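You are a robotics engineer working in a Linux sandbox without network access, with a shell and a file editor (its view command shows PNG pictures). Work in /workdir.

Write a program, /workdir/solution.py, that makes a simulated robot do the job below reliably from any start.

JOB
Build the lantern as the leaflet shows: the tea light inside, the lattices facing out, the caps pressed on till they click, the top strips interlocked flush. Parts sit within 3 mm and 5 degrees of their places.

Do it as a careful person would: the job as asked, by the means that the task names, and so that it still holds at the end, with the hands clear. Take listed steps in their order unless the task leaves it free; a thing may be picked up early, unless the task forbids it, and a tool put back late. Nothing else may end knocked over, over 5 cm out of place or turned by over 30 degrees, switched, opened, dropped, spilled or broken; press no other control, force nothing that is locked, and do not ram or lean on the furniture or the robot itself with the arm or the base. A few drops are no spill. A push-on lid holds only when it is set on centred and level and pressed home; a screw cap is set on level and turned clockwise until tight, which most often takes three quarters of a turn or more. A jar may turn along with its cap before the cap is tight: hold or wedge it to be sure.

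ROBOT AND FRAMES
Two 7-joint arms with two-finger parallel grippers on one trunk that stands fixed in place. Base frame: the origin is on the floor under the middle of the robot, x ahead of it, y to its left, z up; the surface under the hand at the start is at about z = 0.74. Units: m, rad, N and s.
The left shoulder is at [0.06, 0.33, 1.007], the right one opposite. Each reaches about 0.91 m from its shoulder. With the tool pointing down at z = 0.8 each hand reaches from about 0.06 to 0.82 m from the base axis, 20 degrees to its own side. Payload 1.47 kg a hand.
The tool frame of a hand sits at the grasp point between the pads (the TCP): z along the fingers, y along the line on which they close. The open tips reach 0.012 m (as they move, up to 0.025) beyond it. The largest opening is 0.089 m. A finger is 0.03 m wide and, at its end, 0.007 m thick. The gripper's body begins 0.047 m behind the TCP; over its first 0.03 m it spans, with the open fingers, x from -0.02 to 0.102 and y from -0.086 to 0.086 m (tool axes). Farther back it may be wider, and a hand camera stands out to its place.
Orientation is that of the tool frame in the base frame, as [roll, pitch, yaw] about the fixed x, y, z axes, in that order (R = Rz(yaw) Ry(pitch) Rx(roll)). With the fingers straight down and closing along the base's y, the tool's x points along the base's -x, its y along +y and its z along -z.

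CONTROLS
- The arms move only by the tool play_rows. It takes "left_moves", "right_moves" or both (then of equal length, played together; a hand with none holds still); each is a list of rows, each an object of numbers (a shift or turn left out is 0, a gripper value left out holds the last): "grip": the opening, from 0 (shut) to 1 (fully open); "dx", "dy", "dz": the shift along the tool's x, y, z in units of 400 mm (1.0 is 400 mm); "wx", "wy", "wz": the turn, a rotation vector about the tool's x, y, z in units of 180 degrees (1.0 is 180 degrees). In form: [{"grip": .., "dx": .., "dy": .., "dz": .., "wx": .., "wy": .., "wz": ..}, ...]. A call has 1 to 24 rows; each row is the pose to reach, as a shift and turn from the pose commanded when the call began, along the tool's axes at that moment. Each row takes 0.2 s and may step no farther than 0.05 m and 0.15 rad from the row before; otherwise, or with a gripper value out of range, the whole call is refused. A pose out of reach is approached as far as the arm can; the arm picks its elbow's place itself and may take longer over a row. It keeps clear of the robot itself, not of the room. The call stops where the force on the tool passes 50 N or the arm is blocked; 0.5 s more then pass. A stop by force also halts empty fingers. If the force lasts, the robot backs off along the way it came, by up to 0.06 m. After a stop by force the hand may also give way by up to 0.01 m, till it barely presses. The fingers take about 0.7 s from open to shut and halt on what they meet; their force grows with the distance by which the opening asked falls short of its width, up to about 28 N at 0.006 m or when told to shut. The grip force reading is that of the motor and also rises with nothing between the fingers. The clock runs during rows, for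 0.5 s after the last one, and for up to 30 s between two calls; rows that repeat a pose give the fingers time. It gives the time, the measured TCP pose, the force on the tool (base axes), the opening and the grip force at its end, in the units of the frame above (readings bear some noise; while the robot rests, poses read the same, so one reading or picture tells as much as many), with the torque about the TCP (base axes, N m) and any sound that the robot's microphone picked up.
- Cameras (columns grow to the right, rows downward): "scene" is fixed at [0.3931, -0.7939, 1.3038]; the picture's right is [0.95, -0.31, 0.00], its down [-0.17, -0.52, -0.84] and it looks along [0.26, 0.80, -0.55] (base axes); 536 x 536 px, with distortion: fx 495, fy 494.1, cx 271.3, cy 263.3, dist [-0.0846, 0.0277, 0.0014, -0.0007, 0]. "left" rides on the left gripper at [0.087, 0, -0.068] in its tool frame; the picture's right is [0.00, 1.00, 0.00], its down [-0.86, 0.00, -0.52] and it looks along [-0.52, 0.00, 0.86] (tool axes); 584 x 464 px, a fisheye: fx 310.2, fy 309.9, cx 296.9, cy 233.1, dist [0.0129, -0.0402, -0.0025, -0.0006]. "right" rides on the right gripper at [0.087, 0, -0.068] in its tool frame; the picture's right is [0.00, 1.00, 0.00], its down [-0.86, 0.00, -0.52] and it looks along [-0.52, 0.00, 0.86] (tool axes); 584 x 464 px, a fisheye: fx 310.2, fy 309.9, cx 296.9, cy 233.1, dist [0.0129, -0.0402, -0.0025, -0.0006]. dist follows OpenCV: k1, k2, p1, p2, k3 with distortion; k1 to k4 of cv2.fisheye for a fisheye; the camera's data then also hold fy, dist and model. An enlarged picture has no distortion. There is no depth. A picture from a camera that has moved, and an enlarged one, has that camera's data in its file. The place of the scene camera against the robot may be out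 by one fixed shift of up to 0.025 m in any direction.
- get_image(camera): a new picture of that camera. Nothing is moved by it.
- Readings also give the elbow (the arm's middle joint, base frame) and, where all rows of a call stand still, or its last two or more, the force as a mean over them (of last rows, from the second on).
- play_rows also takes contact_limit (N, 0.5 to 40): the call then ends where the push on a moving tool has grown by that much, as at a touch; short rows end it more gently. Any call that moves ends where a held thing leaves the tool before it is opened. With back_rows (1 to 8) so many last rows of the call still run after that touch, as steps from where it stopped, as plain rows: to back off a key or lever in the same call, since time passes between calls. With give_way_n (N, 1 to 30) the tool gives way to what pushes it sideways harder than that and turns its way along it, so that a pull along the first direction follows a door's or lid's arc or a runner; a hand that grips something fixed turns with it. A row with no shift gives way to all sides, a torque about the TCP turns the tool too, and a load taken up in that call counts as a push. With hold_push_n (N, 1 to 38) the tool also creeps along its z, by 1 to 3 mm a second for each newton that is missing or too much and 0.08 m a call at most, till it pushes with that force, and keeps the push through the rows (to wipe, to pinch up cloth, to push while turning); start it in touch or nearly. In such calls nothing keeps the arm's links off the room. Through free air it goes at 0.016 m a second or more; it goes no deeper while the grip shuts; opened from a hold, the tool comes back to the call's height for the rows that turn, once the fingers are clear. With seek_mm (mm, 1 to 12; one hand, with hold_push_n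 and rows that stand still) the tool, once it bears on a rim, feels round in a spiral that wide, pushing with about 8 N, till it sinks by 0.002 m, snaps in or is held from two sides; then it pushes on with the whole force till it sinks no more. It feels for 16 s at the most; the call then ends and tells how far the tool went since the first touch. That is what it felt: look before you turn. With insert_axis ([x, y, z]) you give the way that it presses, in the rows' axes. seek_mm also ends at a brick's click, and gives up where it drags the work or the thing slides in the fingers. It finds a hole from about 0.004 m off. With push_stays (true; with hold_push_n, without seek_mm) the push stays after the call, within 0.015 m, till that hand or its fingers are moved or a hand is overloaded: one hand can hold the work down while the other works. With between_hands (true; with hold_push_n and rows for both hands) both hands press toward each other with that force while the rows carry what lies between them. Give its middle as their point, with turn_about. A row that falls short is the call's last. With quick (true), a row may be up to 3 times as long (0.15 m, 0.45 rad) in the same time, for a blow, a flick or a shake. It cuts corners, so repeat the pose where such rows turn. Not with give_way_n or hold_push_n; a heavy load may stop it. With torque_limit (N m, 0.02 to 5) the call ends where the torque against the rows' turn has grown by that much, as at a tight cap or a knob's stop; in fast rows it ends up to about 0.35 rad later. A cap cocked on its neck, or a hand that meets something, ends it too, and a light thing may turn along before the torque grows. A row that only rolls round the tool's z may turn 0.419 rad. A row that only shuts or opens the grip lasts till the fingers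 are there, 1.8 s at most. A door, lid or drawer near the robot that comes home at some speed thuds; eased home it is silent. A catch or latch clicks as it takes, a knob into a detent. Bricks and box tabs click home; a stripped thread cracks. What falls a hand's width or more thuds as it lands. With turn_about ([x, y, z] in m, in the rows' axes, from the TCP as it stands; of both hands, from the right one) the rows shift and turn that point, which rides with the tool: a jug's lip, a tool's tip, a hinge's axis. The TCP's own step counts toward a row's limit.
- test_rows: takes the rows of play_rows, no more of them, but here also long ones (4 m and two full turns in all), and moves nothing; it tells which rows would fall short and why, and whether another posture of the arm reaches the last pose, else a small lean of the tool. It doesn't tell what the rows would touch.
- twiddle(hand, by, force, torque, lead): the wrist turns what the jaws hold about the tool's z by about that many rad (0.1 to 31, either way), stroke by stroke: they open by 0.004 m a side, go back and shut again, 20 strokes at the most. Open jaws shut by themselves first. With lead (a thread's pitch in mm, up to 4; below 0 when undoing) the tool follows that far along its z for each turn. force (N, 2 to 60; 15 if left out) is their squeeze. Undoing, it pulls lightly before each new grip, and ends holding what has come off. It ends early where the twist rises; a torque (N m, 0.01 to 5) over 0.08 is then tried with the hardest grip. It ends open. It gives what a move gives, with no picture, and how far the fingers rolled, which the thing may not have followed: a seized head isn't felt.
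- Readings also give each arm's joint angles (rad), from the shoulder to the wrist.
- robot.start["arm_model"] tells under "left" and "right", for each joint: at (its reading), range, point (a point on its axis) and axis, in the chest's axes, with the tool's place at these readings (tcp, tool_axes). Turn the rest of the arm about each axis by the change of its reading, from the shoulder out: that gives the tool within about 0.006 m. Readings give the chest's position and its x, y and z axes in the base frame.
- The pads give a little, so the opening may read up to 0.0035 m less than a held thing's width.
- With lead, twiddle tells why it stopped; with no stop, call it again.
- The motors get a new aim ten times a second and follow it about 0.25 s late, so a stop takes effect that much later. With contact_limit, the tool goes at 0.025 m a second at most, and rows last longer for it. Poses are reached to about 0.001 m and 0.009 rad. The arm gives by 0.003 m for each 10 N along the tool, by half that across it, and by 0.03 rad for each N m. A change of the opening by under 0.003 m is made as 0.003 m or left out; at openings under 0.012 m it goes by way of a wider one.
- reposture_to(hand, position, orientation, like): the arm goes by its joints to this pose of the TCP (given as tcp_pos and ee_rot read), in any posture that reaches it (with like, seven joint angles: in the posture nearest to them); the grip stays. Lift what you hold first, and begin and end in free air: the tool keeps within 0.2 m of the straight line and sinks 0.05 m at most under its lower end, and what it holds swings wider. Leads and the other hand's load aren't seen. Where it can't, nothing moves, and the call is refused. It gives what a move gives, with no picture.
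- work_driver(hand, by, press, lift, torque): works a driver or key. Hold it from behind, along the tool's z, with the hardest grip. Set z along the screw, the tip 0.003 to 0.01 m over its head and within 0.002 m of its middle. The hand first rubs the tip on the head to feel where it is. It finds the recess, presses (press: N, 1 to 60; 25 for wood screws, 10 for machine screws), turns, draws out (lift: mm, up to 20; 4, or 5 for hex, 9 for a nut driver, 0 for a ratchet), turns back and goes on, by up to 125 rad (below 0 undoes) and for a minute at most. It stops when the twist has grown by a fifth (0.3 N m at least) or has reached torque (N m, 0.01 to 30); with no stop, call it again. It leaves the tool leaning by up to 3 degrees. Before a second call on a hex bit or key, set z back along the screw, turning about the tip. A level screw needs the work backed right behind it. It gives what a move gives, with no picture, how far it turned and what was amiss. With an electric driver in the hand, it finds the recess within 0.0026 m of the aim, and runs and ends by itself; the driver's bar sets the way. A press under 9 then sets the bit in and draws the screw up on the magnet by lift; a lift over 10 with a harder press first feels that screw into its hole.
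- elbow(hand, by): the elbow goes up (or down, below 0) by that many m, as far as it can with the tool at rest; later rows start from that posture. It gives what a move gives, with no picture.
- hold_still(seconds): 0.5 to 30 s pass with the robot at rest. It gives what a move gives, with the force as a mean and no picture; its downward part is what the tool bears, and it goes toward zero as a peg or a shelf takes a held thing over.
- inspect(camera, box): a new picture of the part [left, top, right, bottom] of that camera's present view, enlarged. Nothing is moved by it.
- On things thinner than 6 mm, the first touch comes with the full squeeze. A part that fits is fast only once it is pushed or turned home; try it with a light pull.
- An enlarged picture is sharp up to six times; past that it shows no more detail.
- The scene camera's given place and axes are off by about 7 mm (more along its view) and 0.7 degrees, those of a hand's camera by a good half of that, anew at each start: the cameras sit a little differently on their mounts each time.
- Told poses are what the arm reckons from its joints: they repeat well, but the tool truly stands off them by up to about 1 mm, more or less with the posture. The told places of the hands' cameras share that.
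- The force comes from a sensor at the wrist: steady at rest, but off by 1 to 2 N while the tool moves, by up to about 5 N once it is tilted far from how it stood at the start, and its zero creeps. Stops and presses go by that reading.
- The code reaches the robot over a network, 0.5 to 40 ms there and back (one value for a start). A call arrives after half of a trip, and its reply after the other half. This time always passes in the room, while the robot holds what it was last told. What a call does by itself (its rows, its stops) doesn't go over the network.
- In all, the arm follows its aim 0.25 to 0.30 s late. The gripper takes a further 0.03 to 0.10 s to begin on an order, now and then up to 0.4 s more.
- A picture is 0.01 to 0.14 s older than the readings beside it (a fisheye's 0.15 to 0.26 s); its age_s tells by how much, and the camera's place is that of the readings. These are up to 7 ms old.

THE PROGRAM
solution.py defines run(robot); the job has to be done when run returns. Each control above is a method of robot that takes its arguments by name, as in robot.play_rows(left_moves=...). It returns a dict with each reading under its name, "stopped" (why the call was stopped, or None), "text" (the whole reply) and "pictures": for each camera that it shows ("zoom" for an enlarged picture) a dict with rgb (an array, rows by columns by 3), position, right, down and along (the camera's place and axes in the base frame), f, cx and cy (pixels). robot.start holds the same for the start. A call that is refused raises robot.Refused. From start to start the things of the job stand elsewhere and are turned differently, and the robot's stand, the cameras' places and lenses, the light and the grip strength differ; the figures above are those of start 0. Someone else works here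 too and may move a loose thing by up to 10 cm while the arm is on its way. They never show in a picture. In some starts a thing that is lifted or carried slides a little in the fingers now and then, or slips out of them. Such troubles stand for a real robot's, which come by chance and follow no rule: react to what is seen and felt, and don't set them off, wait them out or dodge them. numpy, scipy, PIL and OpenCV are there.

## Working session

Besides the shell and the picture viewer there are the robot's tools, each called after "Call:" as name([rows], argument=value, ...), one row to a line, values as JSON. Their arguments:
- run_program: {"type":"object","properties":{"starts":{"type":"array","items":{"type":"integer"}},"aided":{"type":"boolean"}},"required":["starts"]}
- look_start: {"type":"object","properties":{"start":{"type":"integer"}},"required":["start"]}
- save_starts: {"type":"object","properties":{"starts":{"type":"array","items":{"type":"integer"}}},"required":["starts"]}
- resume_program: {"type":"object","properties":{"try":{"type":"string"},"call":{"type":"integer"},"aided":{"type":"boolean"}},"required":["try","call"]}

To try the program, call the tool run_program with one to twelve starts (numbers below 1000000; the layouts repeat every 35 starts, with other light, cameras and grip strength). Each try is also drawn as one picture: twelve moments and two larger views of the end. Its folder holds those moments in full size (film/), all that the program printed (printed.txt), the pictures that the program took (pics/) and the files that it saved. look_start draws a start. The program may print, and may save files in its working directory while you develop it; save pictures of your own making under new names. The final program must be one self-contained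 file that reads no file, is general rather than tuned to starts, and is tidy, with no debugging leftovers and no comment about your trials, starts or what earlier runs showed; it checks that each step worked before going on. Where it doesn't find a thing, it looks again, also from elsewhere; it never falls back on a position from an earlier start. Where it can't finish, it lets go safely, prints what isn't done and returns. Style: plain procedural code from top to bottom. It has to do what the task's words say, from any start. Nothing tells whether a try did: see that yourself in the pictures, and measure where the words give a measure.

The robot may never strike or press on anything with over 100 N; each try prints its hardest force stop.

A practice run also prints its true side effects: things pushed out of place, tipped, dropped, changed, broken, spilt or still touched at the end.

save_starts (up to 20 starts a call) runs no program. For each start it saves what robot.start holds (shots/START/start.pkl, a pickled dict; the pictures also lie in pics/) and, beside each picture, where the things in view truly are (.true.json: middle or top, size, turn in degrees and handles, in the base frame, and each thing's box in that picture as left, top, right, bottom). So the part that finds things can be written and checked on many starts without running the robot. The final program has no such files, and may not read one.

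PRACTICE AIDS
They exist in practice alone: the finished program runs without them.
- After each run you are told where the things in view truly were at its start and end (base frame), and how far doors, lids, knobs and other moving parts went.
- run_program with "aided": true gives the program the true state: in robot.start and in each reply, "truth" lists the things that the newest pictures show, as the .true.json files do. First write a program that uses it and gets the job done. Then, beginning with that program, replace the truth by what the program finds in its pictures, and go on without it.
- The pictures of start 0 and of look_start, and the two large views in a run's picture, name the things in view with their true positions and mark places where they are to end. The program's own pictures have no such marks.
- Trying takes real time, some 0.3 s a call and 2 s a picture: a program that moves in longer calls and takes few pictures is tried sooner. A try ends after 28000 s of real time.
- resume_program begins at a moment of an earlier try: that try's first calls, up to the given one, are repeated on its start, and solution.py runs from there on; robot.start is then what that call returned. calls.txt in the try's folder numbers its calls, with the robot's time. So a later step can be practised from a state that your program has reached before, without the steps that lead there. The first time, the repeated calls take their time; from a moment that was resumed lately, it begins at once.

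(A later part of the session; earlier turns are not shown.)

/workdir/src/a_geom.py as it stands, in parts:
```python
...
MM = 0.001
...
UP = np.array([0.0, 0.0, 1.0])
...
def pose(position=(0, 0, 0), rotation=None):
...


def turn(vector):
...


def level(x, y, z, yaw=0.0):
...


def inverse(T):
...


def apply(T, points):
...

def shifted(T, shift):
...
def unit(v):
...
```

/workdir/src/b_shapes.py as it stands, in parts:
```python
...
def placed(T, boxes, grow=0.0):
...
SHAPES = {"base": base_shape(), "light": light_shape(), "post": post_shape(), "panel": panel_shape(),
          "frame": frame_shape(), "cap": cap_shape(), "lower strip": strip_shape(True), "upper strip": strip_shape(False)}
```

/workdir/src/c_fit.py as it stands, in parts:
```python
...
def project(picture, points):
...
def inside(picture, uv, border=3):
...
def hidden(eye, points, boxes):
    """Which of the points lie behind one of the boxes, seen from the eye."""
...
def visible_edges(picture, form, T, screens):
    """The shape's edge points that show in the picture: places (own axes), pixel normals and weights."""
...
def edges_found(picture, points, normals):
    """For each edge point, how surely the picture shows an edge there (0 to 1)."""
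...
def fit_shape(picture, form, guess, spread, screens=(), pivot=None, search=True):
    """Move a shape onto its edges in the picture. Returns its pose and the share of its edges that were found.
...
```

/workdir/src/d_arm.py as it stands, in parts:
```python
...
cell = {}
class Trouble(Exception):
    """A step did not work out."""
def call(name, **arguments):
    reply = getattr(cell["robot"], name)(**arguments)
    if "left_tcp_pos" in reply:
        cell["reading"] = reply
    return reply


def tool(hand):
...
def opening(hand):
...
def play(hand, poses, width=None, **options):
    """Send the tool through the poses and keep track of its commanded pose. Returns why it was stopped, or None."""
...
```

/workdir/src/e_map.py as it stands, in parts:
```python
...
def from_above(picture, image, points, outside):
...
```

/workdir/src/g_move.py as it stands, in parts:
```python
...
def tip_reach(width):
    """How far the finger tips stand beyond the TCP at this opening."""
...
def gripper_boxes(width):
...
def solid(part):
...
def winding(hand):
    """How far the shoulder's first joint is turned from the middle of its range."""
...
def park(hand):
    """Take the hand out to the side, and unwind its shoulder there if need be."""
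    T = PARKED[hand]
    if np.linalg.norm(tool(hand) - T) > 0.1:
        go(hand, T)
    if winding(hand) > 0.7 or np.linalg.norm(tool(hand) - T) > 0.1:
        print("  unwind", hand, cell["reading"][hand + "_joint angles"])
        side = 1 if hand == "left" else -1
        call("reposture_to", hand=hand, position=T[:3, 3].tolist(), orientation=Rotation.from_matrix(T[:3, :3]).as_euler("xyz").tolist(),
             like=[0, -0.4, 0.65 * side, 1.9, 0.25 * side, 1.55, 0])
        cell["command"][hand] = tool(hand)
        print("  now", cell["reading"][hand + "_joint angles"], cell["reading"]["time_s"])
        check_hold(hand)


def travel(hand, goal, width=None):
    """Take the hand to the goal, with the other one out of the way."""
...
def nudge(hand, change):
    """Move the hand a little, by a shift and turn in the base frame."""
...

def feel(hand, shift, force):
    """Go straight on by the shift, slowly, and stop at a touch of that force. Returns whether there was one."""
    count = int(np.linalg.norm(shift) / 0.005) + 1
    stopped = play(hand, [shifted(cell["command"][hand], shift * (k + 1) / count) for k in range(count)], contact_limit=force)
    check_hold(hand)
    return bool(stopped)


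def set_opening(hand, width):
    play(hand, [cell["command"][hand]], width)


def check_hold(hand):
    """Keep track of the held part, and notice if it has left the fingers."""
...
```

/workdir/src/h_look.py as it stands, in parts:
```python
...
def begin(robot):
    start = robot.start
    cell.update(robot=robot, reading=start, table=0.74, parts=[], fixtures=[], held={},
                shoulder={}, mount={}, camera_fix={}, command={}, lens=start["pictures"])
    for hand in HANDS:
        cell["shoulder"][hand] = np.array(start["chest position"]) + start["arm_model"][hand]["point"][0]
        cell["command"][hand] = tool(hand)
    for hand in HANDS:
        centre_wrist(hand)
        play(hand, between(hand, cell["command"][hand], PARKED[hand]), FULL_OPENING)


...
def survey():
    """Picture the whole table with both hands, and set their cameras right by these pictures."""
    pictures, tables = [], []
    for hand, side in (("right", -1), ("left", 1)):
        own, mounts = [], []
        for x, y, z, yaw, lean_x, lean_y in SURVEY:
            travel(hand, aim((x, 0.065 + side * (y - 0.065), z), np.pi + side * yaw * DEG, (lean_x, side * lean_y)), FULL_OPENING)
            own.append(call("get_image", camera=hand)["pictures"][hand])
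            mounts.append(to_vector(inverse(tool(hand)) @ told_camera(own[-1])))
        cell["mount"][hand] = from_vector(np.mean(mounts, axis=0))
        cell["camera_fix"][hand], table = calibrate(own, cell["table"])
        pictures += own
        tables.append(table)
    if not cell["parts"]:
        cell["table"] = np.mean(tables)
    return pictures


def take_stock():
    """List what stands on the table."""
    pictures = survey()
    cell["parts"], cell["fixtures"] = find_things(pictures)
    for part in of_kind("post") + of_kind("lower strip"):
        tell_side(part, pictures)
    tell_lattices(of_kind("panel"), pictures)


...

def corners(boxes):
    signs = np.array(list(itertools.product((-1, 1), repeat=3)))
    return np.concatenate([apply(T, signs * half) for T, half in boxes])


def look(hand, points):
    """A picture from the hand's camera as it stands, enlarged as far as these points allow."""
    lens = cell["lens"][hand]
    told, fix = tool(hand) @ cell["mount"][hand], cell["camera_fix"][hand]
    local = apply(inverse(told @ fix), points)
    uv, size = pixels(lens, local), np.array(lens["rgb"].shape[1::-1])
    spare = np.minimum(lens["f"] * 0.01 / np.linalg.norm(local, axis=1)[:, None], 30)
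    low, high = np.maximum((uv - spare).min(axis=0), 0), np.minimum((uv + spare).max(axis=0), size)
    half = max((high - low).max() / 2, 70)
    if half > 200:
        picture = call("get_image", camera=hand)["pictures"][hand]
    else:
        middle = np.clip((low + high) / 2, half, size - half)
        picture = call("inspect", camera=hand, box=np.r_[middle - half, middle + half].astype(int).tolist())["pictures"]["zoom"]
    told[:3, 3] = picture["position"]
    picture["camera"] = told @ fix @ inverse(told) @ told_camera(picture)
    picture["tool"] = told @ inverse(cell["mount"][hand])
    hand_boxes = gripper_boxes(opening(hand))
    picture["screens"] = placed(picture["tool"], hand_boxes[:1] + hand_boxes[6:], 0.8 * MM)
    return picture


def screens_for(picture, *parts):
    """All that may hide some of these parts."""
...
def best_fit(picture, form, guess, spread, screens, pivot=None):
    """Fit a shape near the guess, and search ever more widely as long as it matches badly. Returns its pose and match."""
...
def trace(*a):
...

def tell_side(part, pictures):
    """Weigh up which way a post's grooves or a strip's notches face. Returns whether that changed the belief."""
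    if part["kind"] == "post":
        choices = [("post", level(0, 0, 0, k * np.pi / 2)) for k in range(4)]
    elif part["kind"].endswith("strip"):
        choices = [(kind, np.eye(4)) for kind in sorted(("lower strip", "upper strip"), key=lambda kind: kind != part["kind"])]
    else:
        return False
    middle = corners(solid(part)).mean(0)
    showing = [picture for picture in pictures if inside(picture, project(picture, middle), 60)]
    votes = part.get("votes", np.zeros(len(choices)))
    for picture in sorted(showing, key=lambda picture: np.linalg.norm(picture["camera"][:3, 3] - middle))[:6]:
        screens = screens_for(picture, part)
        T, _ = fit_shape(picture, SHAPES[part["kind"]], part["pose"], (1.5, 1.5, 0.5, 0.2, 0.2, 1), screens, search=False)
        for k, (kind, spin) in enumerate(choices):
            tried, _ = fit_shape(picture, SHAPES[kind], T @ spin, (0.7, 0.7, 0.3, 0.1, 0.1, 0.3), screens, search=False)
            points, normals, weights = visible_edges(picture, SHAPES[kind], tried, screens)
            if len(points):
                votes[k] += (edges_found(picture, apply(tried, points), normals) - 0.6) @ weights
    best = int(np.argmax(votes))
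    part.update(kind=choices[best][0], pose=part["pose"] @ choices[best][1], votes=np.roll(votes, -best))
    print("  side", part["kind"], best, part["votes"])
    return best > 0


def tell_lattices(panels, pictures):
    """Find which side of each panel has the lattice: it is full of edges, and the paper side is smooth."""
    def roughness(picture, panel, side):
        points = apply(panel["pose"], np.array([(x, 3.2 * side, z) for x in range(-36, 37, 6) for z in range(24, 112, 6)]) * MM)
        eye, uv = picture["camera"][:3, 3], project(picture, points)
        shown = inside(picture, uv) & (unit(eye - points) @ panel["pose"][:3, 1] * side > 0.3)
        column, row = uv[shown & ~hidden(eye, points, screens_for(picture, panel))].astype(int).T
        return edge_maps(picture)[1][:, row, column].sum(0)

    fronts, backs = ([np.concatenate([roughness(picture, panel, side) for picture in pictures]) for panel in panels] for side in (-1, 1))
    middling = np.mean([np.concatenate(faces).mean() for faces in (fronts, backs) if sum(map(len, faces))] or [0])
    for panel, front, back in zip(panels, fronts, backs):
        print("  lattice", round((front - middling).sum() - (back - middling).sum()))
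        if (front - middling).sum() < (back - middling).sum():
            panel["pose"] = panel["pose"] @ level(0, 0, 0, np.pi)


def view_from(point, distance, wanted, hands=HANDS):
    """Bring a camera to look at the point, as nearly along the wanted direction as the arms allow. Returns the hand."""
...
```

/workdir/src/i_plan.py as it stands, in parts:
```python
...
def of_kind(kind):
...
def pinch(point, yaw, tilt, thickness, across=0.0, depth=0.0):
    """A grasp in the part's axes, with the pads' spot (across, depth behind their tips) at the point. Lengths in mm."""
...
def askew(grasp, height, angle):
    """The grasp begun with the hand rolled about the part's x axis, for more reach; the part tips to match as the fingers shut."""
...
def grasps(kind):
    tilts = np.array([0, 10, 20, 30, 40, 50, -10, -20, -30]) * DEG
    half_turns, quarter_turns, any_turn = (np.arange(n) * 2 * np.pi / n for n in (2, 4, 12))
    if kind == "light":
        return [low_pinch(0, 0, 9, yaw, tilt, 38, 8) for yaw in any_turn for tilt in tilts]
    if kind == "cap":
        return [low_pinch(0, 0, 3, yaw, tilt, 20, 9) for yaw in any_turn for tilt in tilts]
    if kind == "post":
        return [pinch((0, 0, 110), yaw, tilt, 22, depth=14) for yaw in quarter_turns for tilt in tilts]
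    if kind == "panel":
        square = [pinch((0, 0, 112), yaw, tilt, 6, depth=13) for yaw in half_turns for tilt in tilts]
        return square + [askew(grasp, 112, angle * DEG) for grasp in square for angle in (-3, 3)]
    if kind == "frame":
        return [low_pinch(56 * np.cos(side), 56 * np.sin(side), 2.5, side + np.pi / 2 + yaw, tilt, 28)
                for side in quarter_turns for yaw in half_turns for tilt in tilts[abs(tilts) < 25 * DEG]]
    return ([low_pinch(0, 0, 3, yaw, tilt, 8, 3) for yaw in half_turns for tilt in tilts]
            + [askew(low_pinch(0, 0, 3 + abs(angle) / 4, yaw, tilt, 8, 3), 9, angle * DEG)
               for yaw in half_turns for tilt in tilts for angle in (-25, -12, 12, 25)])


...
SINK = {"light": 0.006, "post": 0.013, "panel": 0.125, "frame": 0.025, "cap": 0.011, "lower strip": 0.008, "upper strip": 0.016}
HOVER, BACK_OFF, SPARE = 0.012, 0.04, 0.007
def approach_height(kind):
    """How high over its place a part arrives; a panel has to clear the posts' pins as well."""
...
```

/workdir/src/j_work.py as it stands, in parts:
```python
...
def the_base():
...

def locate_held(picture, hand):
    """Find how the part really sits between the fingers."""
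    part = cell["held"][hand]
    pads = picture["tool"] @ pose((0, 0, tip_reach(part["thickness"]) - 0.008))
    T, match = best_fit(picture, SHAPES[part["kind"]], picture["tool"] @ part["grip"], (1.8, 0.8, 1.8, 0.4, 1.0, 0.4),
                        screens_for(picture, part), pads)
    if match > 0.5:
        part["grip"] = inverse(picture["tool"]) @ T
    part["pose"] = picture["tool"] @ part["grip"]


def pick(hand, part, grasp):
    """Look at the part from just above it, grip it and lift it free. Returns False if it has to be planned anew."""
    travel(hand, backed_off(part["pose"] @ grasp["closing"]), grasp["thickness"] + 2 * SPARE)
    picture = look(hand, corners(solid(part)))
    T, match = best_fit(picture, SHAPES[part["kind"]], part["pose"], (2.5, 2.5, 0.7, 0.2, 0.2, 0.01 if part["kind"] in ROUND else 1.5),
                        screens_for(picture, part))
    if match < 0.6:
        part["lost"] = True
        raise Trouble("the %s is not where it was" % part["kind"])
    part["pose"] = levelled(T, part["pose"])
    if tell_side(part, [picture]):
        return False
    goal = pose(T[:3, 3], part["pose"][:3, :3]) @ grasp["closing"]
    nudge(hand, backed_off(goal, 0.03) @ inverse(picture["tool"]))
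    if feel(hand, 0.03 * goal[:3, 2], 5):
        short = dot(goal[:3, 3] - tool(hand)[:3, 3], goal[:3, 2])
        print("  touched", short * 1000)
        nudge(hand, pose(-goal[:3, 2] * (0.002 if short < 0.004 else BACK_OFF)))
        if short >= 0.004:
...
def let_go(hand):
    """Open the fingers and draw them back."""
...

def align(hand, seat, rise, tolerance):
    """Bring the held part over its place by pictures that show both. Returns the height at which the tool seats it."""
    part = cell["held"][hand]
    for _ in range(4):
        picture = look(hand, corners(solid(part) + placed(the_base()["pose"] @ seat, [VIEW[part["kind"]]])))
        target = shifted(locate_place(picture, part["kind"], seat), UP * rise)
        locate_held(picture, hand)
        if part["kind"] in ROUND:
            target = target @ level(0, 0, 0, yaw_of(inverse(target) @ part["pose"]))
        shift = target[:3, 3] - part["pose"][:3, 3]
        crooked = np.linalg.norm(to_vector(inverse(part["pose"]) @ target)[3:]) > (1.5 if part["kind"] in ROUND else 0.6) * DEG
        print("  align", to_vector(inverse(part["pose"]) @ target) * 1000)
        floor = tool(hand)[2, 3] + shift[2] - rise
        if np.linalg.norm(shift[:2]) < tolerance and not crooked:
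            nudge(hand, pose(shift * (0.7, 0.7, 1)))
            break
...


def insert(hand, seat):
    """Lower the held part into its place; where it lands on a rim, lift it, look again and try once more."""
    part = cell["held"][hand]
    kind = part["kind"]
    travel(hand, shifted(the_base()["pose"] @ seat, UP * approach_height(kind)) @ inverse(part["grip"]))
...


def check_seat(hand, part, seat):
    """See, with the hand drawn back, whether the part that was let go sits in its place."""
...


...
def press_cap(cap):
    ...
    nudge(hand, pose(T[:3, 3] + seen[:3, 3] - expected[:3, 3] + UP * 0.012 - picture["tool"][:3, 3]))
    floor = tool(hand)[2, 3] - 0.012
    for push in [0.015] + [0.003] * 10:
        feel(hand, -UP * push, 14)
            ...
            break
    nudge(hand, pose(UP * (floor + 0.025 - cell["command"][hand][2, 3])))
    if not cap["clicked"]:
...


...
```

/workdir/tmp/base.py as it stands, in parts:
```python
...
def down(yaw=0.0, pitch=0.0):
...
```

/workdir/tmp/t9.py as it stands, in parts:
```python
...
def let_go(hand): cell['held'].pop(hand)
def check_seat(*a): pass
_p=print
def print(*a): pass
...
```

View /workdir/tmp/m.png

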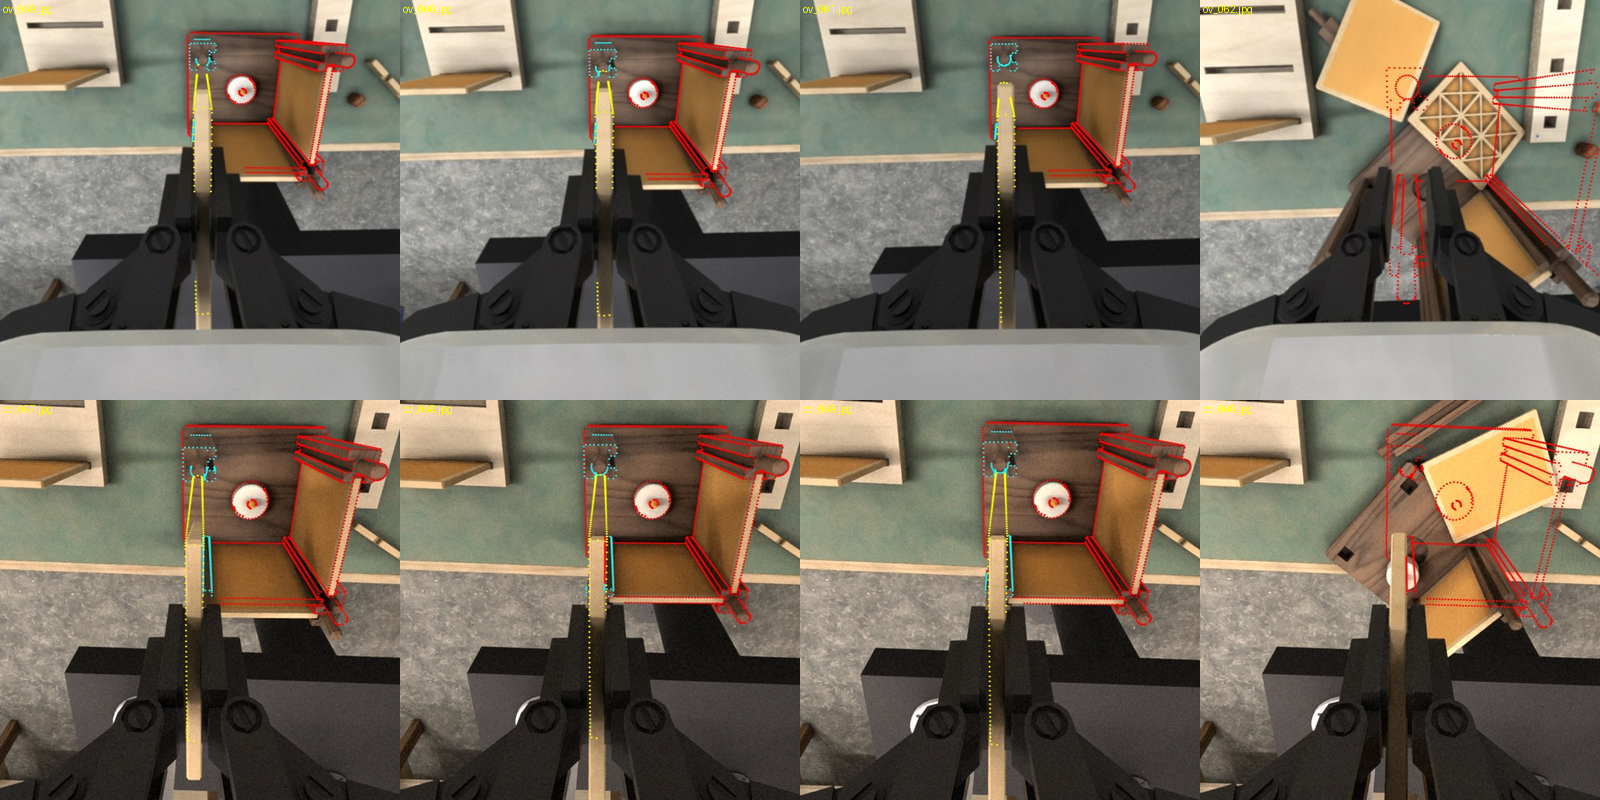

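```bash
cd /workdir; python3 - <<'E'
import glob,re,numpy as np,collections
np.set_printoptions(precision=1,suppress=True)
D=collections.defaultdict(list); downs=collections.Counter()
for f in sorted(glob.glob('runs/01[345]_*/trace.txt')):
    L=open(f).read().split('\n'); first=False; kind=None
    for i,l in enumerate(L):
        if l.startswith('TROUBLE') and 'panel does' in l: break
        if l.startswith('  width'): first=True
        if l.startswith('  align'):
            m=re.match(r'\s+#(\d+) (\S+) m=(\S+) \[(.*)\]',L[i-1]); kind=m[2]
            if first: D[kind].append((np.array(m[4].split(),float),float(m[3]),f[5:16],m[1]))
            first=False; nd=0
        if l.startswith('  down 7'): downs[kind]+=1
for k,v in D.items():
    A=np.array([x[0] for x in v]); print(k,len(A),'mean',A.mean(0),'sd',A.std(0),'minmatch',min(x[1] for x in v),'second pushes',downs[k])
    for x in v:
        d=x[0]-np.median(A,0)
        if abs(d[:3]).max()>3 or abs(d[3:]).max()>1.8 or x[1]<.75: print('    ',*x)
E
```

```text
light 25 mean [ 0.   0.8  0.5 -0.  -0.8  0. ] sd [0.6 0.3 0.4 0.1 0.1 0. ] minmatch 0.94 second pushes 2
post 100 mean [-0.7  1.   0.   0.3  0.5 -0. ] sd [0.5 0.4 1.3 0.2 0.3 0.1] minmatch 0.73 second pushes 6
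     [-0.8  0.4  3.2  0.2 -1.4 -0. ] 0.89 014_start48 8
     [-0.7  0.7  0.1  0.1  0.7 -0.1] 0.73 015_start51 23
     [-0.7  1.2  4.1  0.2 -0.2  0. ] 0.86 015_start59 8
     [-0.   1.3 10.   0.2  0.4  0.2] 0.87 015_start59 17
panel 92 mean [ 0.   1.1 -0.1  0.1 -0.3 -0.1] sd [0.6 0.5 0.9 0.2 0.2 0.2] minmatch 0.59 second pushes 12
     [-2.4 -1.   6.2  2.2  0.1 -1.7] 0.59 015_start52 32
frame 21 mean [ 0.2  0.9 -0.1 -0.  -0.1  0.1] sd [0.5 0.4 0.6 0.1 0.2 0.1] minmatch 0.95 second pushes 0
cap 79 mean [-0.1  1.  -0.2 -0.   0.  -0. ] sd [0.6 0.5 0.8 0.  0.1 0. ] minmatch 0.82 second pushes 3
lower_strip 25 mean [-0.4  0.9  0.4  0.  -0.6  0. ] sd [0.7 0.4 0.6 0.1 0.3 0.1] minmatch 0.86 second pushes 0
upper_strip 23 mean [ 0.1  0.6 -0.5  0.   0.1 -0. ] sd [1.  0.4 0.7 0.1 0.6 0.1] minmatch 0.82 second pushes 12
     [ 4.4  0.2 -1.9  0.1 -0.9 -0. ] 0.92 015_start39 77
```

```bash
cd /workdir; grep -B24 -m1 TROUBLE runs/015_start52/trace.txt | cut -c1-130; python3 tmp/calls.py 015_start52 174 183 | cut -c1-250; python3 tmp/mont.py tmp/m.png 3 530 runs/015_start52/ov_03{2,3}.jpg runs/015_start59/ov_017.jpg  $(ls runs/015_start52/pics/*left.png | tail -8 | sed -n '1p;4p') $(ls runs/015_start52/pics/*scene.png | tail -1)
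```

```text
    #29 lantern m=0.91 [ 0.08  0.1   0.01  0.01 -0.01 -0.18]
    #29 panel m=0.97 [ 0.22  0.09 -0.2   0.05  0.1  -0.01]
  align [-0.13 -0.92 -0.08 -5.09 -0.56 -1.53]
  down 3.5 1.5 [0.1, -0.4, 0.6]
    #30 lantern m=0.91 [ 0.34  0.11 -0.41  0.04  0.13 -0.02]
    #30 lantern m=0.94 [ 0.12  0.08  0.11  0.04  0.04 -0.16]
    #30 panel m=1.00 [ 0.02  0.01  0.07 -0.01  0.02 -0.22]
  seat 1.0 [ 0.02  0.01  0.07 -0.01  0.02 -0.22]
== call 167 fit_next t=317 wall=373
panel left -0.0 1
    #31 panel m=0.93 [ 1.8  -1.05 -0.87 -0.05 -0.02 -0.15]
  width 0.0059 [1.9, 0.0, 1.0] 26.5 [-0.1   0.65 -0.15  3.59 -5.   -2.41]
    #32 lantern m=0.91 [ 1.25 -0.66 -1.96 -0.04  0.15  0.01]
    #32 lantern m=0.70 [ 0.02 -0.2   0.04 -0.02 -0.    0.31]
    #32 panel m=0.59 [-2.36 -0.99  6.18  2.23  0.05 -1.69]
  align [  1.46  -6.24   4.27 -36.27   3.69 -25.  ]
    #33 lantern m=0.87 [ 0.62 -0.46 -0.65 -0.08  0.07 -0.1 ]
    #33 lantern m=0.55 [-0.    0.07 -0.04  0.    0.    0.01]
    #33 panel m=0.54 [-0.26  0.18  0.51  0.17  0.18 -0.16]
  align [ -0.54  -0.64   1.3   -7.27   3.11 -11.96]
    #34 lantern m=0.87 [-0.07  0.29 -0.73 -0.1   0.07  0.03]
    #34 lantern m=0.67 [ 0.12  0.05 -0.07  0.03  0.01  0.12]
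    #34 panel m=0.61 [-0.44 -0.2   2.85 -0.27 -0.14 -0.29]
  align [ 1.27  0.7   3.13  3.83 -4.24 -6.23]
TROUBLE the panel is not in the fingers stopped in row 6 (left hand): the held thing left the tool; the commanded pose is now the 
174 l 9  [-46.2, 31.7, 22.5, -0.0, -0.0, -40.7] [0.5079, 0.173, 1.0462] [-3.142, -0.002, 1.269] F [0.2, -0.2, 0.6] w 0.0059  
175 inspect {'camera': 'left', 'box': [117, 70, 473, 426]}
176 l 3  [2.0, 1.7, -4.1, -2.1, -0.2, 1.4] [0.5106, 0.1745, 1.0506] [3.108, 0.002, 1.246] F [0.6, -0.2, 0.3] w 0.0059  
177 inspect {'camera': 'left', 'box': [111, 71, 456, 416]}
178 l 2  [-0.1, -0.2, -1.3, -0.4, -0.2, 0.7] [0.5106, 0.1739, 1.0515] [3.102, 0.007, 1.238] F [0.3, -0.2, 0.6] w 0.0059  
179 inspect {'camera': 'left', 'box': [110, 70, 455, 415]}
180 l 2  [0.9, -0.4, -3.2, 0.0, 0.0, 0.0] [0.5104, 0.1754, 1.0554] [3.102, 0.007, 1.238] F [0.7, -0.2, 0.1] w 0.0059  
181 l 6 3 [0.2, -1.3, 29.0, 0.0, 0.0, 0.0] [0.5102, 0.1749, 1.0254] [3.102, 0.007, 1.238] F [0.2, -0.3, 0.5] w 0.0  ['stopped in row 6 (left hand): the held thing left the tool; the commanded pose is now the measured one']
182 l 13  [342.2, -305.1, -109.2, 2.3, -0.2, 30.8] [0.3299, 0.601, 1.121] [3.14, 0.0, 0.703] F [0.5, 0.1, 0.4] w 0.0  
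```

View /workdir/tmp/m.png

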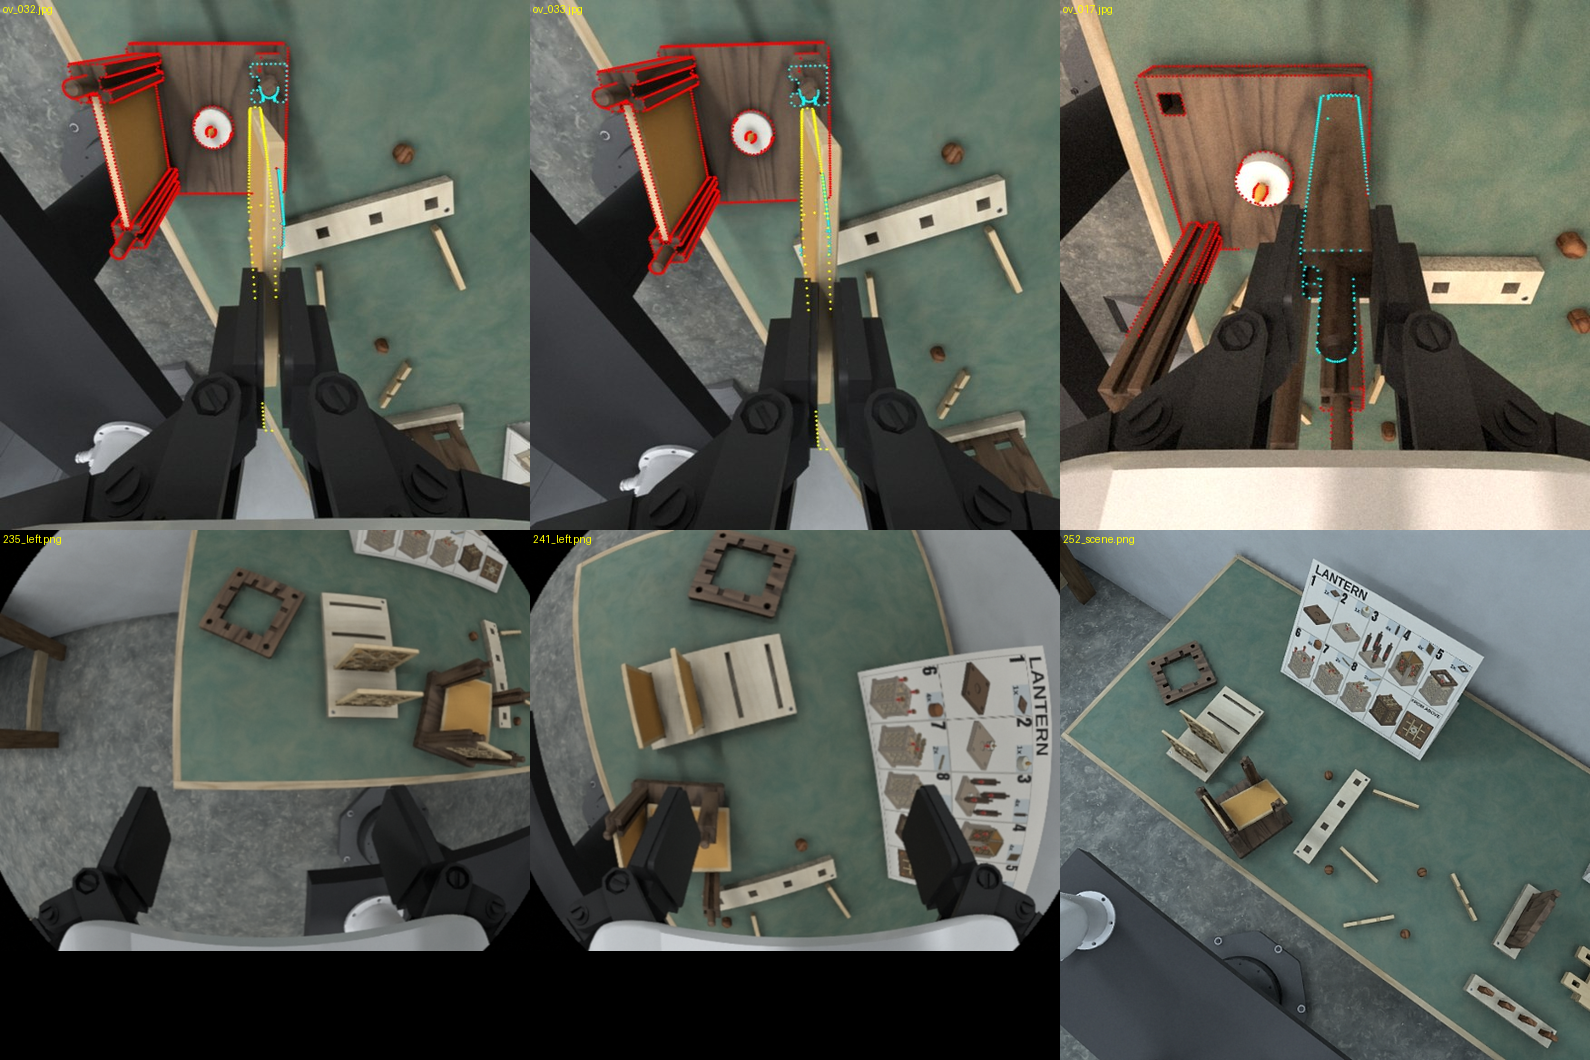

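```bash
cd /workdir; python3 tmp/calls.py 015_start52 169 175 | cut -c1-150; sed -n '172,178p' runs/015_start52/calls.txt | cut -c1-150; cat > solution.py <<'E'
def run(robot):
    for c in ("left","right","scene"):
        r = robot.get_image(camera=c)
        print(c, r.get("left_tcp_pos"), robot.start.get("left_tcp_pos"), robot.start.get("left_ee_rot"))
        for t in r.get("truth", []):
            if "cap" in str(t.get("name", t))[:30] or "panel" in str(t.get("name", t))[:30]: print({k: v for k, v in t.items() if k != "box"})
E
```

```text
169 l 2  [2.0, 2.1, 11.5, -0.1, -0.1, 0.1] [0.5978, 0.3784, 0.8972] [-3.14, -0.002, -1.571] F [0.3, -0.2, 0.9] w 0.0199  
170 l 7 5 [0.0, -0.0, 30.0, 0.0, 0.0, 0.0] [0.598, 0.3783, 0.8674] [3.14, 0.005, -1.571] F [0.5, -0.4, 0.5] w 0.0199  
171 l 1  [0.0, 0.0, 0.0, 0.0, 0.0, 0.0] [0.5983, 0.3783, 0.8677] [-3.138, 0.005, -1.571] F [1.9, 0.0, 1.0] w 0.0059  
172 l 5 10 [-0.0, 0.0, -22.0, 0.0, 0.0, 0.0] [0.5982, 0.3783, 0.89] [3.14, 0.005, -1.571] F [0.2, -0.4, 0.2] w 0.0059  
173 l 24  [153.9, 67.0, -180.1, -0.0, 0.1, -122.1] [0.5309, 0.2242, 1.0693] [-3.141, -0.002, 0.555] F [0.6, -0.4, 0.2] w 0.0059  
174 l 9  [-46.2, 31.7, 22.5, -0.0, -0.0, -40.7] [0.5079, 0.173, 1.0462] [-3.142, -0.002, 1.269] F [0.2, -0.2, 0.6] w 0.0059  
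172 325.2 s play_rows
173 326.8 s play_rows
174 332.2 s play_rows
175 334.6 s play_rows
176 334.6 s inspect
177 336.5 s play_rows
178 336.5 s inspect
```

Call:
resume_program(try="015_start52", call=175, aided=true)

```text
start 52: the program ran to its end; ended at 335 s after 3 calls; force stops 0; side effects: lamp panel is still touched; lamp panel does not stay where it was left; picture: runs/016_start52/film.png
truly, at the start (base frame, m): 
truly, at the end (base frame, m): 
left None [0.5079, 0.1727, 1.0465] [-3.141, -0.002, 1.269]
right None [0.5079, 0.1727, 1.0465] [-3.141, -0.002, 1.269]
scene None [0.5079, 0.1727, 1.0465] [-3.141, -0.002, 1.269]
```

```bash
cd /workdir; ls runs/016_start52 runs/016_start52/pics; cat runs/016_start52/printed.txt; cat > solution.py <<'E'
def run(robot):
    print(list(robot.start.keys()), str(robot.start.get("truth"))[:600])
    for c in ("left","scene"):
        r = robot.get_image(camera=c)
        print(c, list(r.keys()), str(r.get("truth"))[:900])
    r = robot.hold_still(seconds=0.5)
    print(str(r.get("truth"))[:300])
E
```

```text
runs/016_start52:
calls.txt
film
film.png
pics
printed.txt
solution.py

runs/016_start52/pics:
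206_left.json
206_left.png
207_right.json
207_right.png
208_scene.json
208_scene.png
left None [0.5079, 0.1727, 1.0465] [-3.141, -0.002, 1.269]
right None [0.5079, 0.1727, 1.0465] [-3.141, -0.002, 1.269]
scene None [0.5079, 0.1727, 1.0465] [-3.141, -0.002, 1.269]
```

Call:
resume_program(try="015_start52", call=175, aided=true)

```text
start 52: the program ran to its end; ended at 336 s after 3 calls; force stops 0; side effects: lamp panel is still touched; lamp panel does not stay where it was left; picture: runs/017_start52/film.png
truly, at the start (base frame, m): 
truly, at the end (base frame, m): 
['stopped', 'text', 'time_s', 'left_tcp_pos', 'left_ee_rot', 'left_contact_force', 'left_moment', 'left_width', 'left_finger_force', 'left_joint angles', 'left_elbow', 'right_tcp_pos', 'right_ee_rot', 'right_contact_force', 'right_moment', 'right_width', 'right_finger_force', 'right_joint angles', 'right_elbow', "left joints allow a turn about the tool's z of", 'chest position', 'chest axes', 'truth', 'pictures', 'arm_model'] []
left ['stopped', 'text', 'taken', 'truth', 'pictures'] []
scene ['stopped', 'text', 'taken', 'truth', 'pictures'] []
[]
```

```bash
cd /workdir; cat > solution.py <<'E'
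import numpy as np
def run(robot):
    s = robot.get_image(camera="scene")["pictures"]["scene"]
    d = np.array(robot.start["left_tcp_pos"]) - (0, 0, 0.06) - s["position"]
    u, v = s["cx"] + s["f"] * d @ s["right"] / (d @ s["along"]), s["cy"] + s["f"] * d @ s["down"] / (d @ s["along"])
    robot.inspect(camera="scene", box=[int(u - 75), int(v - 75), int(u + 75), int(v + 75)])
    robot.inspect(camera="left", box=[200, 150, 400, 400])
E
```

```text
(no output)
```

Call:
resume_program(try="015_start52", call=175)

```text
start 52: the program ran to its end; ended at 335 s after 3 calls; force stops 0; side effects: lamp panel is still touched; lamp panel does not stay where it was left; picture: runs/018_start52/film.png
truly, at the start (base frame, m): 
truly, at the end (base frame, m):
```

```bash
cd /workdir; ls runs/018_start52/pics; python3 tmp/mont.py tmp/m.png 2 640 runs/018_start52/pics/*zoom*.png
```

```text
207_scene.json
207_scene.png
208_zoom.json
208_zoom.png
209_zoom.json
209_zoom.png
```

View /workdir/tmp/m.png

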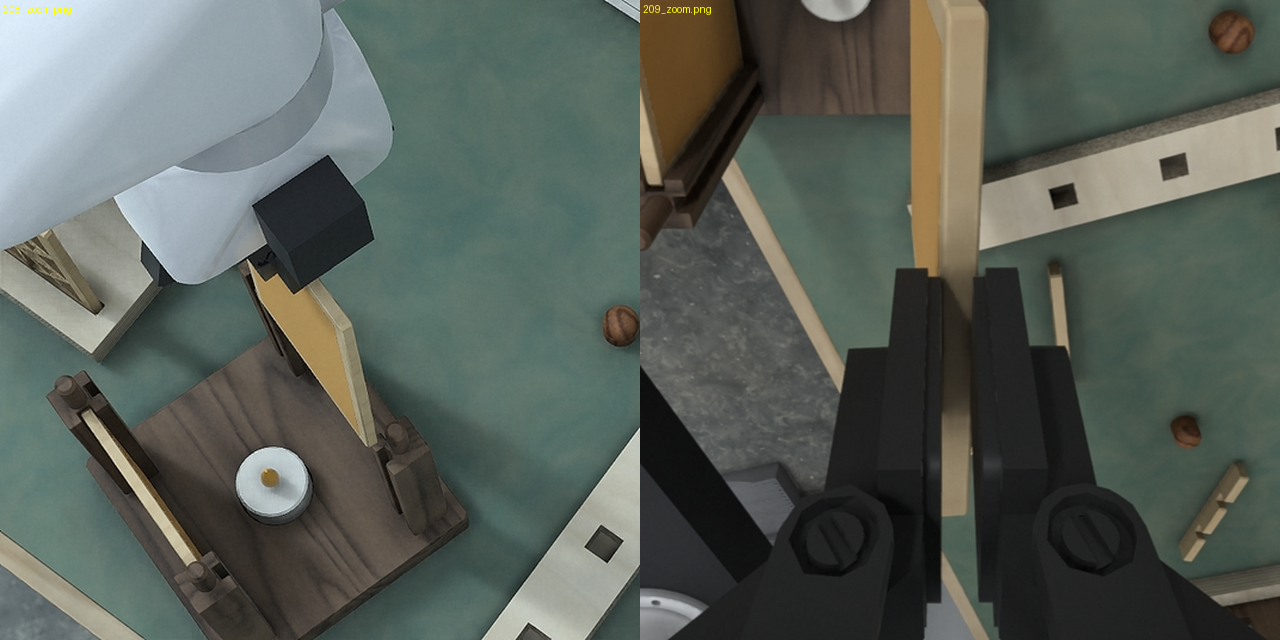

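```bash
cd /workdir; cat > tmp/ed.py <<'E'
def sub(p,a,b):
    p='/workdir/'+p; s=open(p).read(); assert s.count(a)==1,(p,a,s.count(a)); open(p,'w').write(s.replace(a,b))
def cut(p,a,b,new):
    p='/workdir/'+p; s=open(p).read(); i=s.index(a); j=s.index(b,i) if b else len(s); open(p,'w').write(s[:i]+new+s[j:])
d,f,g,h,i,j='src/d_arm.py','src/f_find.py','src/g_move.py','src/h_look.py','src/i_plan.py','src/j_work.py'
E
python3 - <<'E'
exec(open('/workdir/tmp/ed.py').read())
sub(g,'winding(hand) > 0.7','winding(hand) > 1.0')
cut(g,'def feel(','def set_opening','''def feel(hand, shift, force, step=0.005):
    """Go straight on by the shift, in steps that long, and stop at a touch of that force. Returns whether there was one."""
    count = int(np.linalg.norm(shift) / step) + 1
    stopped = play(hand, [shifted(cell["command"][hand], shift * (k + 1) / count) for k in range(count)], contact_limit=force)
    check_hold(hand)
    return bool(stopped)


''')
sub(d,'''        cell["reading"] = reply
''','''        cell["reading"] = reply
    cell["snaps"] += str(reply.get("heard")).count("snap")
''')
sub(h,'fixtures=[], held={},','fixtures=[], held={}, snaps=0,')
sub(h,'''            mounts.append(''','''            own[-1]["screens"] = finger_screens(tool(hand), opening(hand))
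            mounts.append(''')
sub(h,'''    hand_boxes = gripper_boxes(opening(hand))
    picture["screens"] = placed(picture["tool"], hand_boxes[:1] + hand_boxes[6:], 0.8 * MM)
''','''    picture["screens"] = finger_screens(picture["tool"], opening(hand))
''')
sub(h,'''def corners(boxes):''','''def finger_screens(T, width):
    """The pieces of a hand that stand in its own camera's view."""
    boxes = gripper_boxes(width)
    return placed(T, boxes[:1] + boxes[6:], 0.8 * MM)


def corners(boxes):''')
sub(h,'''    for part in of_kind("post") + of_kind("lower strip"):
        tell_side(part, pictures)
''','''    for strip in of_kind("lower strip"):
        tell_notches(strip, pictures)
    for post in of_kind("post"):
        tell_grooves(post, pictures)
''')
sub(h,'''            tell_side(part, pictures)''','''            tell_notches(part, pictures)''')
cut(h,'def tell_side(','def tell_lattices','''def showing(part, pictures):
    """The pictures that have the part in view, the nearest first."""
    middle = corners(solid(part)).mean(0)
    return sorted((picture for picture in pictures if inside(picture, project(picture, middle), 40)),
                  key=lambda picture: np.linalg.norm(picture["camera"][:3, 3] - middle))


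def tell_notches(part, pictures):
    """Weigh up whether a strip's notches face up or down. Returns whether that changed the belief."""
    if not part["kind"].endswith("strip"):
        return False
    for picture in showing(part, pictures)[:6]:
        screens = screens_for(picture, part)
        T, _ = fit_shape(picture, SHAPES[part["kind"]], part["pose"], (1.5, 1.5, 0.5, 0.2, 0.2, 1), screens, search=False)
        for kind, sign in (("lower strip", 1), ("upper strip", -1)):
            tried, _ = fit_shape(picture, SHAPES[kind], T, (0.7, 0.7, 0.3, 0.1, 0.1, 0.3), screens, search=False)
            points, normals, weights = visible_edges(picture, SHAPES[kind], tried, screens)
            if len(points):
                part["notches"] = part.get("notches", 0) + sign * (edges_found(picture, apply(tried, points), normals) - 0.6) @ weights
    before, part["kind"] = part["kind"], "lower strip" if part.get("notches", 0) >= 0 else "upper strip"
    print("  side", part["kind"], round(part.get("notches", 0)))
    return part["kind"] != before


def groove_votes(post, picture):
    """For each face of the post: above 0 if the picture shows a dark groove along it, below 0 if it shows none."""
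    screens, eye, votes = screens_for(picture, post), picture["camera"][:3, 3], np.zeros(4)
    T, _ = fit_shape(picture, SHAPES["post"], post["pose"], (1.5, 1.5, 0.5, 0.2, 0.2, 1), screens, search=False)
    grey = np.log(picture["rgb"].astype(np.float32).mean(2) + 8)
    z, y = np.mgrid[120:18:-2.0, -8:8.1:0.5]
    for k in range(4):
        face = T @ level(0, 0, 0, k * np.pi / 2)
        points = apply(face, np.dstack([np.full_like(y, 11), y, z]) * MM)
        uv, sight = project(picture, points), unit(eye - points[25, 16]) @ face[:3, :3]
        rows = (inside(picture, uv) & ~hidden(eye, points.reshape(-1, 3), screens).reshape(y.shape)).all(axis=1)
        if sight[0] > max(0.1, 0.58 * abs(sight[1])) and rows.sum() >= 12:
            profile = np.median(from_above(picture, grey, points, 0)[rows], axis=0)
            darker = min(profile[:7].mean(), profile[-7:].mean()) - profile[9:-9].min()
            width = abs(np.linalg.det([uv[25, -1] - uv[25, 0], unit(uv[30, 16] - uv[20, 16])]))
            votes[k] = np.clip((darker - 0.21) / 0.1, -1 if width > 9 else 0, 2)
    return votes


def tell_grooves(post, pictures):
    """Find which way a post's grooves face; where the pictures leave a doubt, look at the faces in question."""
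    votes = sum((groove_votes(post, picture) for picture in showing(post, pictures)), np.zeros(4))
    for attempt in range(4):
        margins = votes[:2] - votes[2:]
        print("  grooves", votes)
        if abs(margins).min() >= 1.9:
            break
        face = np.argmin(abs(margins))
        outward = post["pose"][:3, :3] @ turn(UP * (face * np.pi / 2 + 0.5 * (-1) ** attempt))[:, 0]
        outward *= -np.sign(outward[0]) if attempt < 2 else np.sign(outward[0])
        hand = view_from(apply(post["pose"], UP * 0.08), 0.24, -outward - UP * 0.9)
        votes += 2 * groove_votes(post, look(hand, corners(solid(post))))
    post["pose"] = post["pose"] @ level(0, 0, 0, np.argmax(votes + np.roll(votes, -1)) * np.pi / 2)
    print("  post", np.argmax(votes + np.roll(votes, -1)))


''')
sub(i,'pinch((0, 0, 110), yaw, tilt, 22, depth=14)','pinch((0, 0, 103), yaw, tilt, 22, depth=19)')
sub(i,'pinch((0, 0, 112), yaw, tilt, 6, depth=13)','pinch((0, 0, 103), yaw, tilt, 6, depth=19)')
sub(i,'askew(grasp, 112, angle','askew(grasp, 103, angle')
sub(j,'if tell_side(part, [picture]):','if tell_notches(part, [picture]):')
cut(j,'def locate_held(','def pick(','''def locate_held(picture, hand):
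    """Find how the part really sits between the fingers; if it has slid or swung there, try all along the pads."""
    part = cell["held"][hand]
    form, screens, spread = SHAPES[part["kind"]], screens_for(picture, part), (1.8, 0.8, 1.8, 0.4, 1.0, 0.4)
    pads = picture["tool"] @ pose((0, 0, tip_reach(part["thickness"]) - 0.012))
    guess = picture["tool"] @ part["grip"]
    T, match = best_fit(picture, form, guess, spread, screens, pads)
    if match < 0.86:
        for slide in np.arange(0, min(0.036, 0.8 * corners(form["boxes"])[:, 2].max()), 0.005):
            other, other_match = fit_shape(picture, form, shifted(guess, -UP * slide), (2.5, 0.8, 2.5, 0.6, 4, 0.5), screens, pads)
            if other_match > match + 0.04:
                T, match = other, other_match
        trace(picture, form, screens, guess, T, match, pads)
    if match > 0.5:
        part["grip"] = inverse(picture["tool"]) @ T
    part["pose"] = picture["tool"] @ part["grip"]


''')
sub(j,'def align(hand, seat, rise, tolerance):','def align(hand, seat, rise, tolerance, aside=(0, 0, 0)):')
sub(j,'''seat), UP * rise)
        locate_held''','''seat), UP * rise + aside)
        locate_held''')
cut(j,'def insert(','def check_seat(','''def lower(hand, floor, force):
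    """Lower the held part to the height floor, gently at the mouth and at the bottom. Returns how far above it it stops."""
    sink = SINK[cell["held"][hand]["kind"]]
    for end, step in [(sink - 0.008, 0.002), (0.006, 0.005)] * (sink > 0.05) + [(-0.004, 0.002)]:
        way = floor + end - tool(hand)[2, 3]
        if way < 0 and feel(hand, UP * way, force, step):
            break
    return tool(hand)[2, 3] - floor


def insert(hand, seat):
    """Lower the held part into its place; where it lands on a rim, lift it, look again and try a little to one side."""
    part = cell["held"][hand]
    kind = part["kind"]
    travel(hand, shifted(the_base()["pose"] @ seat, UP * approach_height(kind)) @ inverse(part["grip"]))
    if kind == "panel":
        align(hand, seat, approach_height(kind), 0.003)
        feel(hand, UP * (SINK[kind] + HOVER / 2 - approach_height(kind)), 3, 0.003)
    ahead = unit(np.cross(tool(hand)[:3, 1], UP))
    for x, y in ((0, 0), (0, 0), (1.3, 0), (-1.3, 0), (0, 1.2), (0, -1.2), (2.3, 0), (-2.3, 0)):
        floor = align(hand, seat, SINK[kind] + HOVER * (0.5 if kind == "panel" else 0.7), 0.001, (x * ahead + y * tool(hand)[:3, 1]) * MM)
        top = tool(hand)[2, 3]
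        for force in (3, 6):
            short = lower(hand, floor, force)
            print("  down", force, round(short * 1000, 1), cell["reading"][hand + "_contact_force"])
            if short < (0.0045 if kind == "cap" else 0.0025):
                return
            if short > SINK[kind] - 0.003:
                break
        feel(hand, UP * (top - tool(hand)[2, 3]), 8)
    raise Trouble("the %s does not go into its place" % kind)


''')
sub(j,'''        insert(hand, seat)
        let_go(hand)
        check_seat(hand, part, seat)
        part.update(place=name, seat=seat, pose=the_base()["pose"] @ seat)''','''        snaps = cell["snaps"]
        insert(hand, seat)
        let_go(hand)
        check_seat(hand, part, seat)
        part.update(place=name, seat=seat, pose=the_base()["pose"] @ seat, clicked=cell["snaps"] > snaps)''')
cut(j,'''    floor = tool(hand)[2, 3] - 0.012
    for push''','''    nudge(hand, pose(UP * (floor + 0.025''','''    floor, snaps = tool(hand)[2, 3] - 0.012, cell["snaps"]
    for push in [0.017] + [0.0035] * 12:
        feel(hand, -UP * push, 18)
        force = cell["reading"][hand + "_contact_force"][2]
        print("  press", round((tool(hand)[2, 3] - floor) * 1000, 1), force, cell["reading"].get("heard"))
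        cap["clicked"] |= cell["snaps"] > snaps
        if force > (15 if cap["clicked"] else 41):
            break
''')
E
sed -i 's/^def check_seat(\*a): pass/def check_seat(*a): pass\ncell["snaps"]=0/' tmp/t9.py; python3 tmp/t9.py; tmp/build.sh tmp/x_main.py tmp/x_trace.py tmp/x_log.py
```

```text
0 [0.62 0.08][-0.07  0.01] dragl0 liL-0 poR-0 poR-0 poL-0 poL-0 paL-0 paL-0 paL-0 paL-0 frL-0 caR-0 caR-0 caL-0 caL-0 loR30 loR-0 upR-0 upR-0 3.0
2 [0.46 0.18][0. 0.] liL-0 poL-0 poL-0 poL-0 poL-0 paL-0 paL-0 paL-0 paL-0 frL-0 caL20 caR-0 caL-0 caL-0 loR30 loL-0 upR20> upL-0 upL-0 4.6
3 [0.55 0.04][0. 0.] liL-0 poR-0 poR-0 poL-0 poL-0 paL-0 paL-0 paL-0 paL-0 frL-0 caR-0 caR-0 caR-0 caL-0 loR-0 loR-0 upR-0 upL-0 2.7
4 [0.67 0.14][-0.16 -0.02] loL-0> dragl0 liR-0 poR10 poR-0 poL-0 poL-0 paL-0 paL-0 paL-0 paL-0 frL-0 caR40 caR-0 caL-0 caL-0 loR-0 loL-0 upR-0 upL-0 3.7
5 [0.71 0.1 ][-0.16 -0.03] liR-0> dragl0 liR-0 poR10 poR-0 poL20 poL-0 paL-0 paL-0 paL-0 paL-0 frL-0 caR10 caL-0 caL-0 caL-0 loR-0 loR-0 upR10> upR-0 upL-0 4.2
7 [0.71 0.15][-0.19 -0.04] liL-0> loR10> caR-0> dragl0 liL-0 poR10 poR-0 poL-0 poL-0 paL-0 paL-0 paL-0 paL-0 frL-0 caR-0 caR-0 caR-0 caL-0 loR35 loL-0 upR-0 upR-0 5.0
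11 [0.47 0.16][0. 0.] liR-0 poR-0 poL-0 poL-0 poL-0 paL-0 paL-0 paL-0 paL-0 frL-0 caR10 caR-0 caL-0 caL-0 loR-0 loL-0 upR-0 upR-0 2.5
13 [0.62 0.12][-0.11  0.  ] dragl0 liL-0 poR-0 poL-0 poR-0 poL-0 paL-0 paL-0 paL-0 paL-0 frL-0 caR30 caR-0 caL-0 caL-0 loR-0 loR-0 upR-0 upR-0 2.9
21 [0.68 0.03][-0.14  0.02] liL-0> dragl0 liL-0 poR-0 poR-0 poR-0 poL-0 paL-0 paL-0 paL-0 paL-0 frL-0 caR30 caR10 caR20 caR10 loR-0 loR-0 upR-0 upR-0 3.3
26 [0.62 0.25][-0.17 -0.05] caL-0> caR-0> dragl0 liL-0 poL-0 poL-0 poL-0 poL-0 paL-0 paL-0 paL-0 paL-0 frL-0 caR-0 caL-0 caL-0 caL-0 loL-0 loR-0 upL30> upL-0 upL-0 4.7
28 [0.53 0.08][0. 0.] upR-0> liL-0 poR-0 poR-0 poL-0 poL-0 paL-0 paL-0 paL-0 paL-0 frL-0 caR-0 caL-0 caR-0 caL-0 loR-0 loL-0 upR-0 upL-0 3.2
34 [0.73 0.14][-0.15 -0.01] upL-0> dragl0 liL-0 poR20 poR10 poL-0 poL-0 paL-0 paL-0 paL-0 paL-0 frL-0 caR30 caR-0 caR20 caL20 loR10 loL-0 upR-0 upL-0 4.5
```

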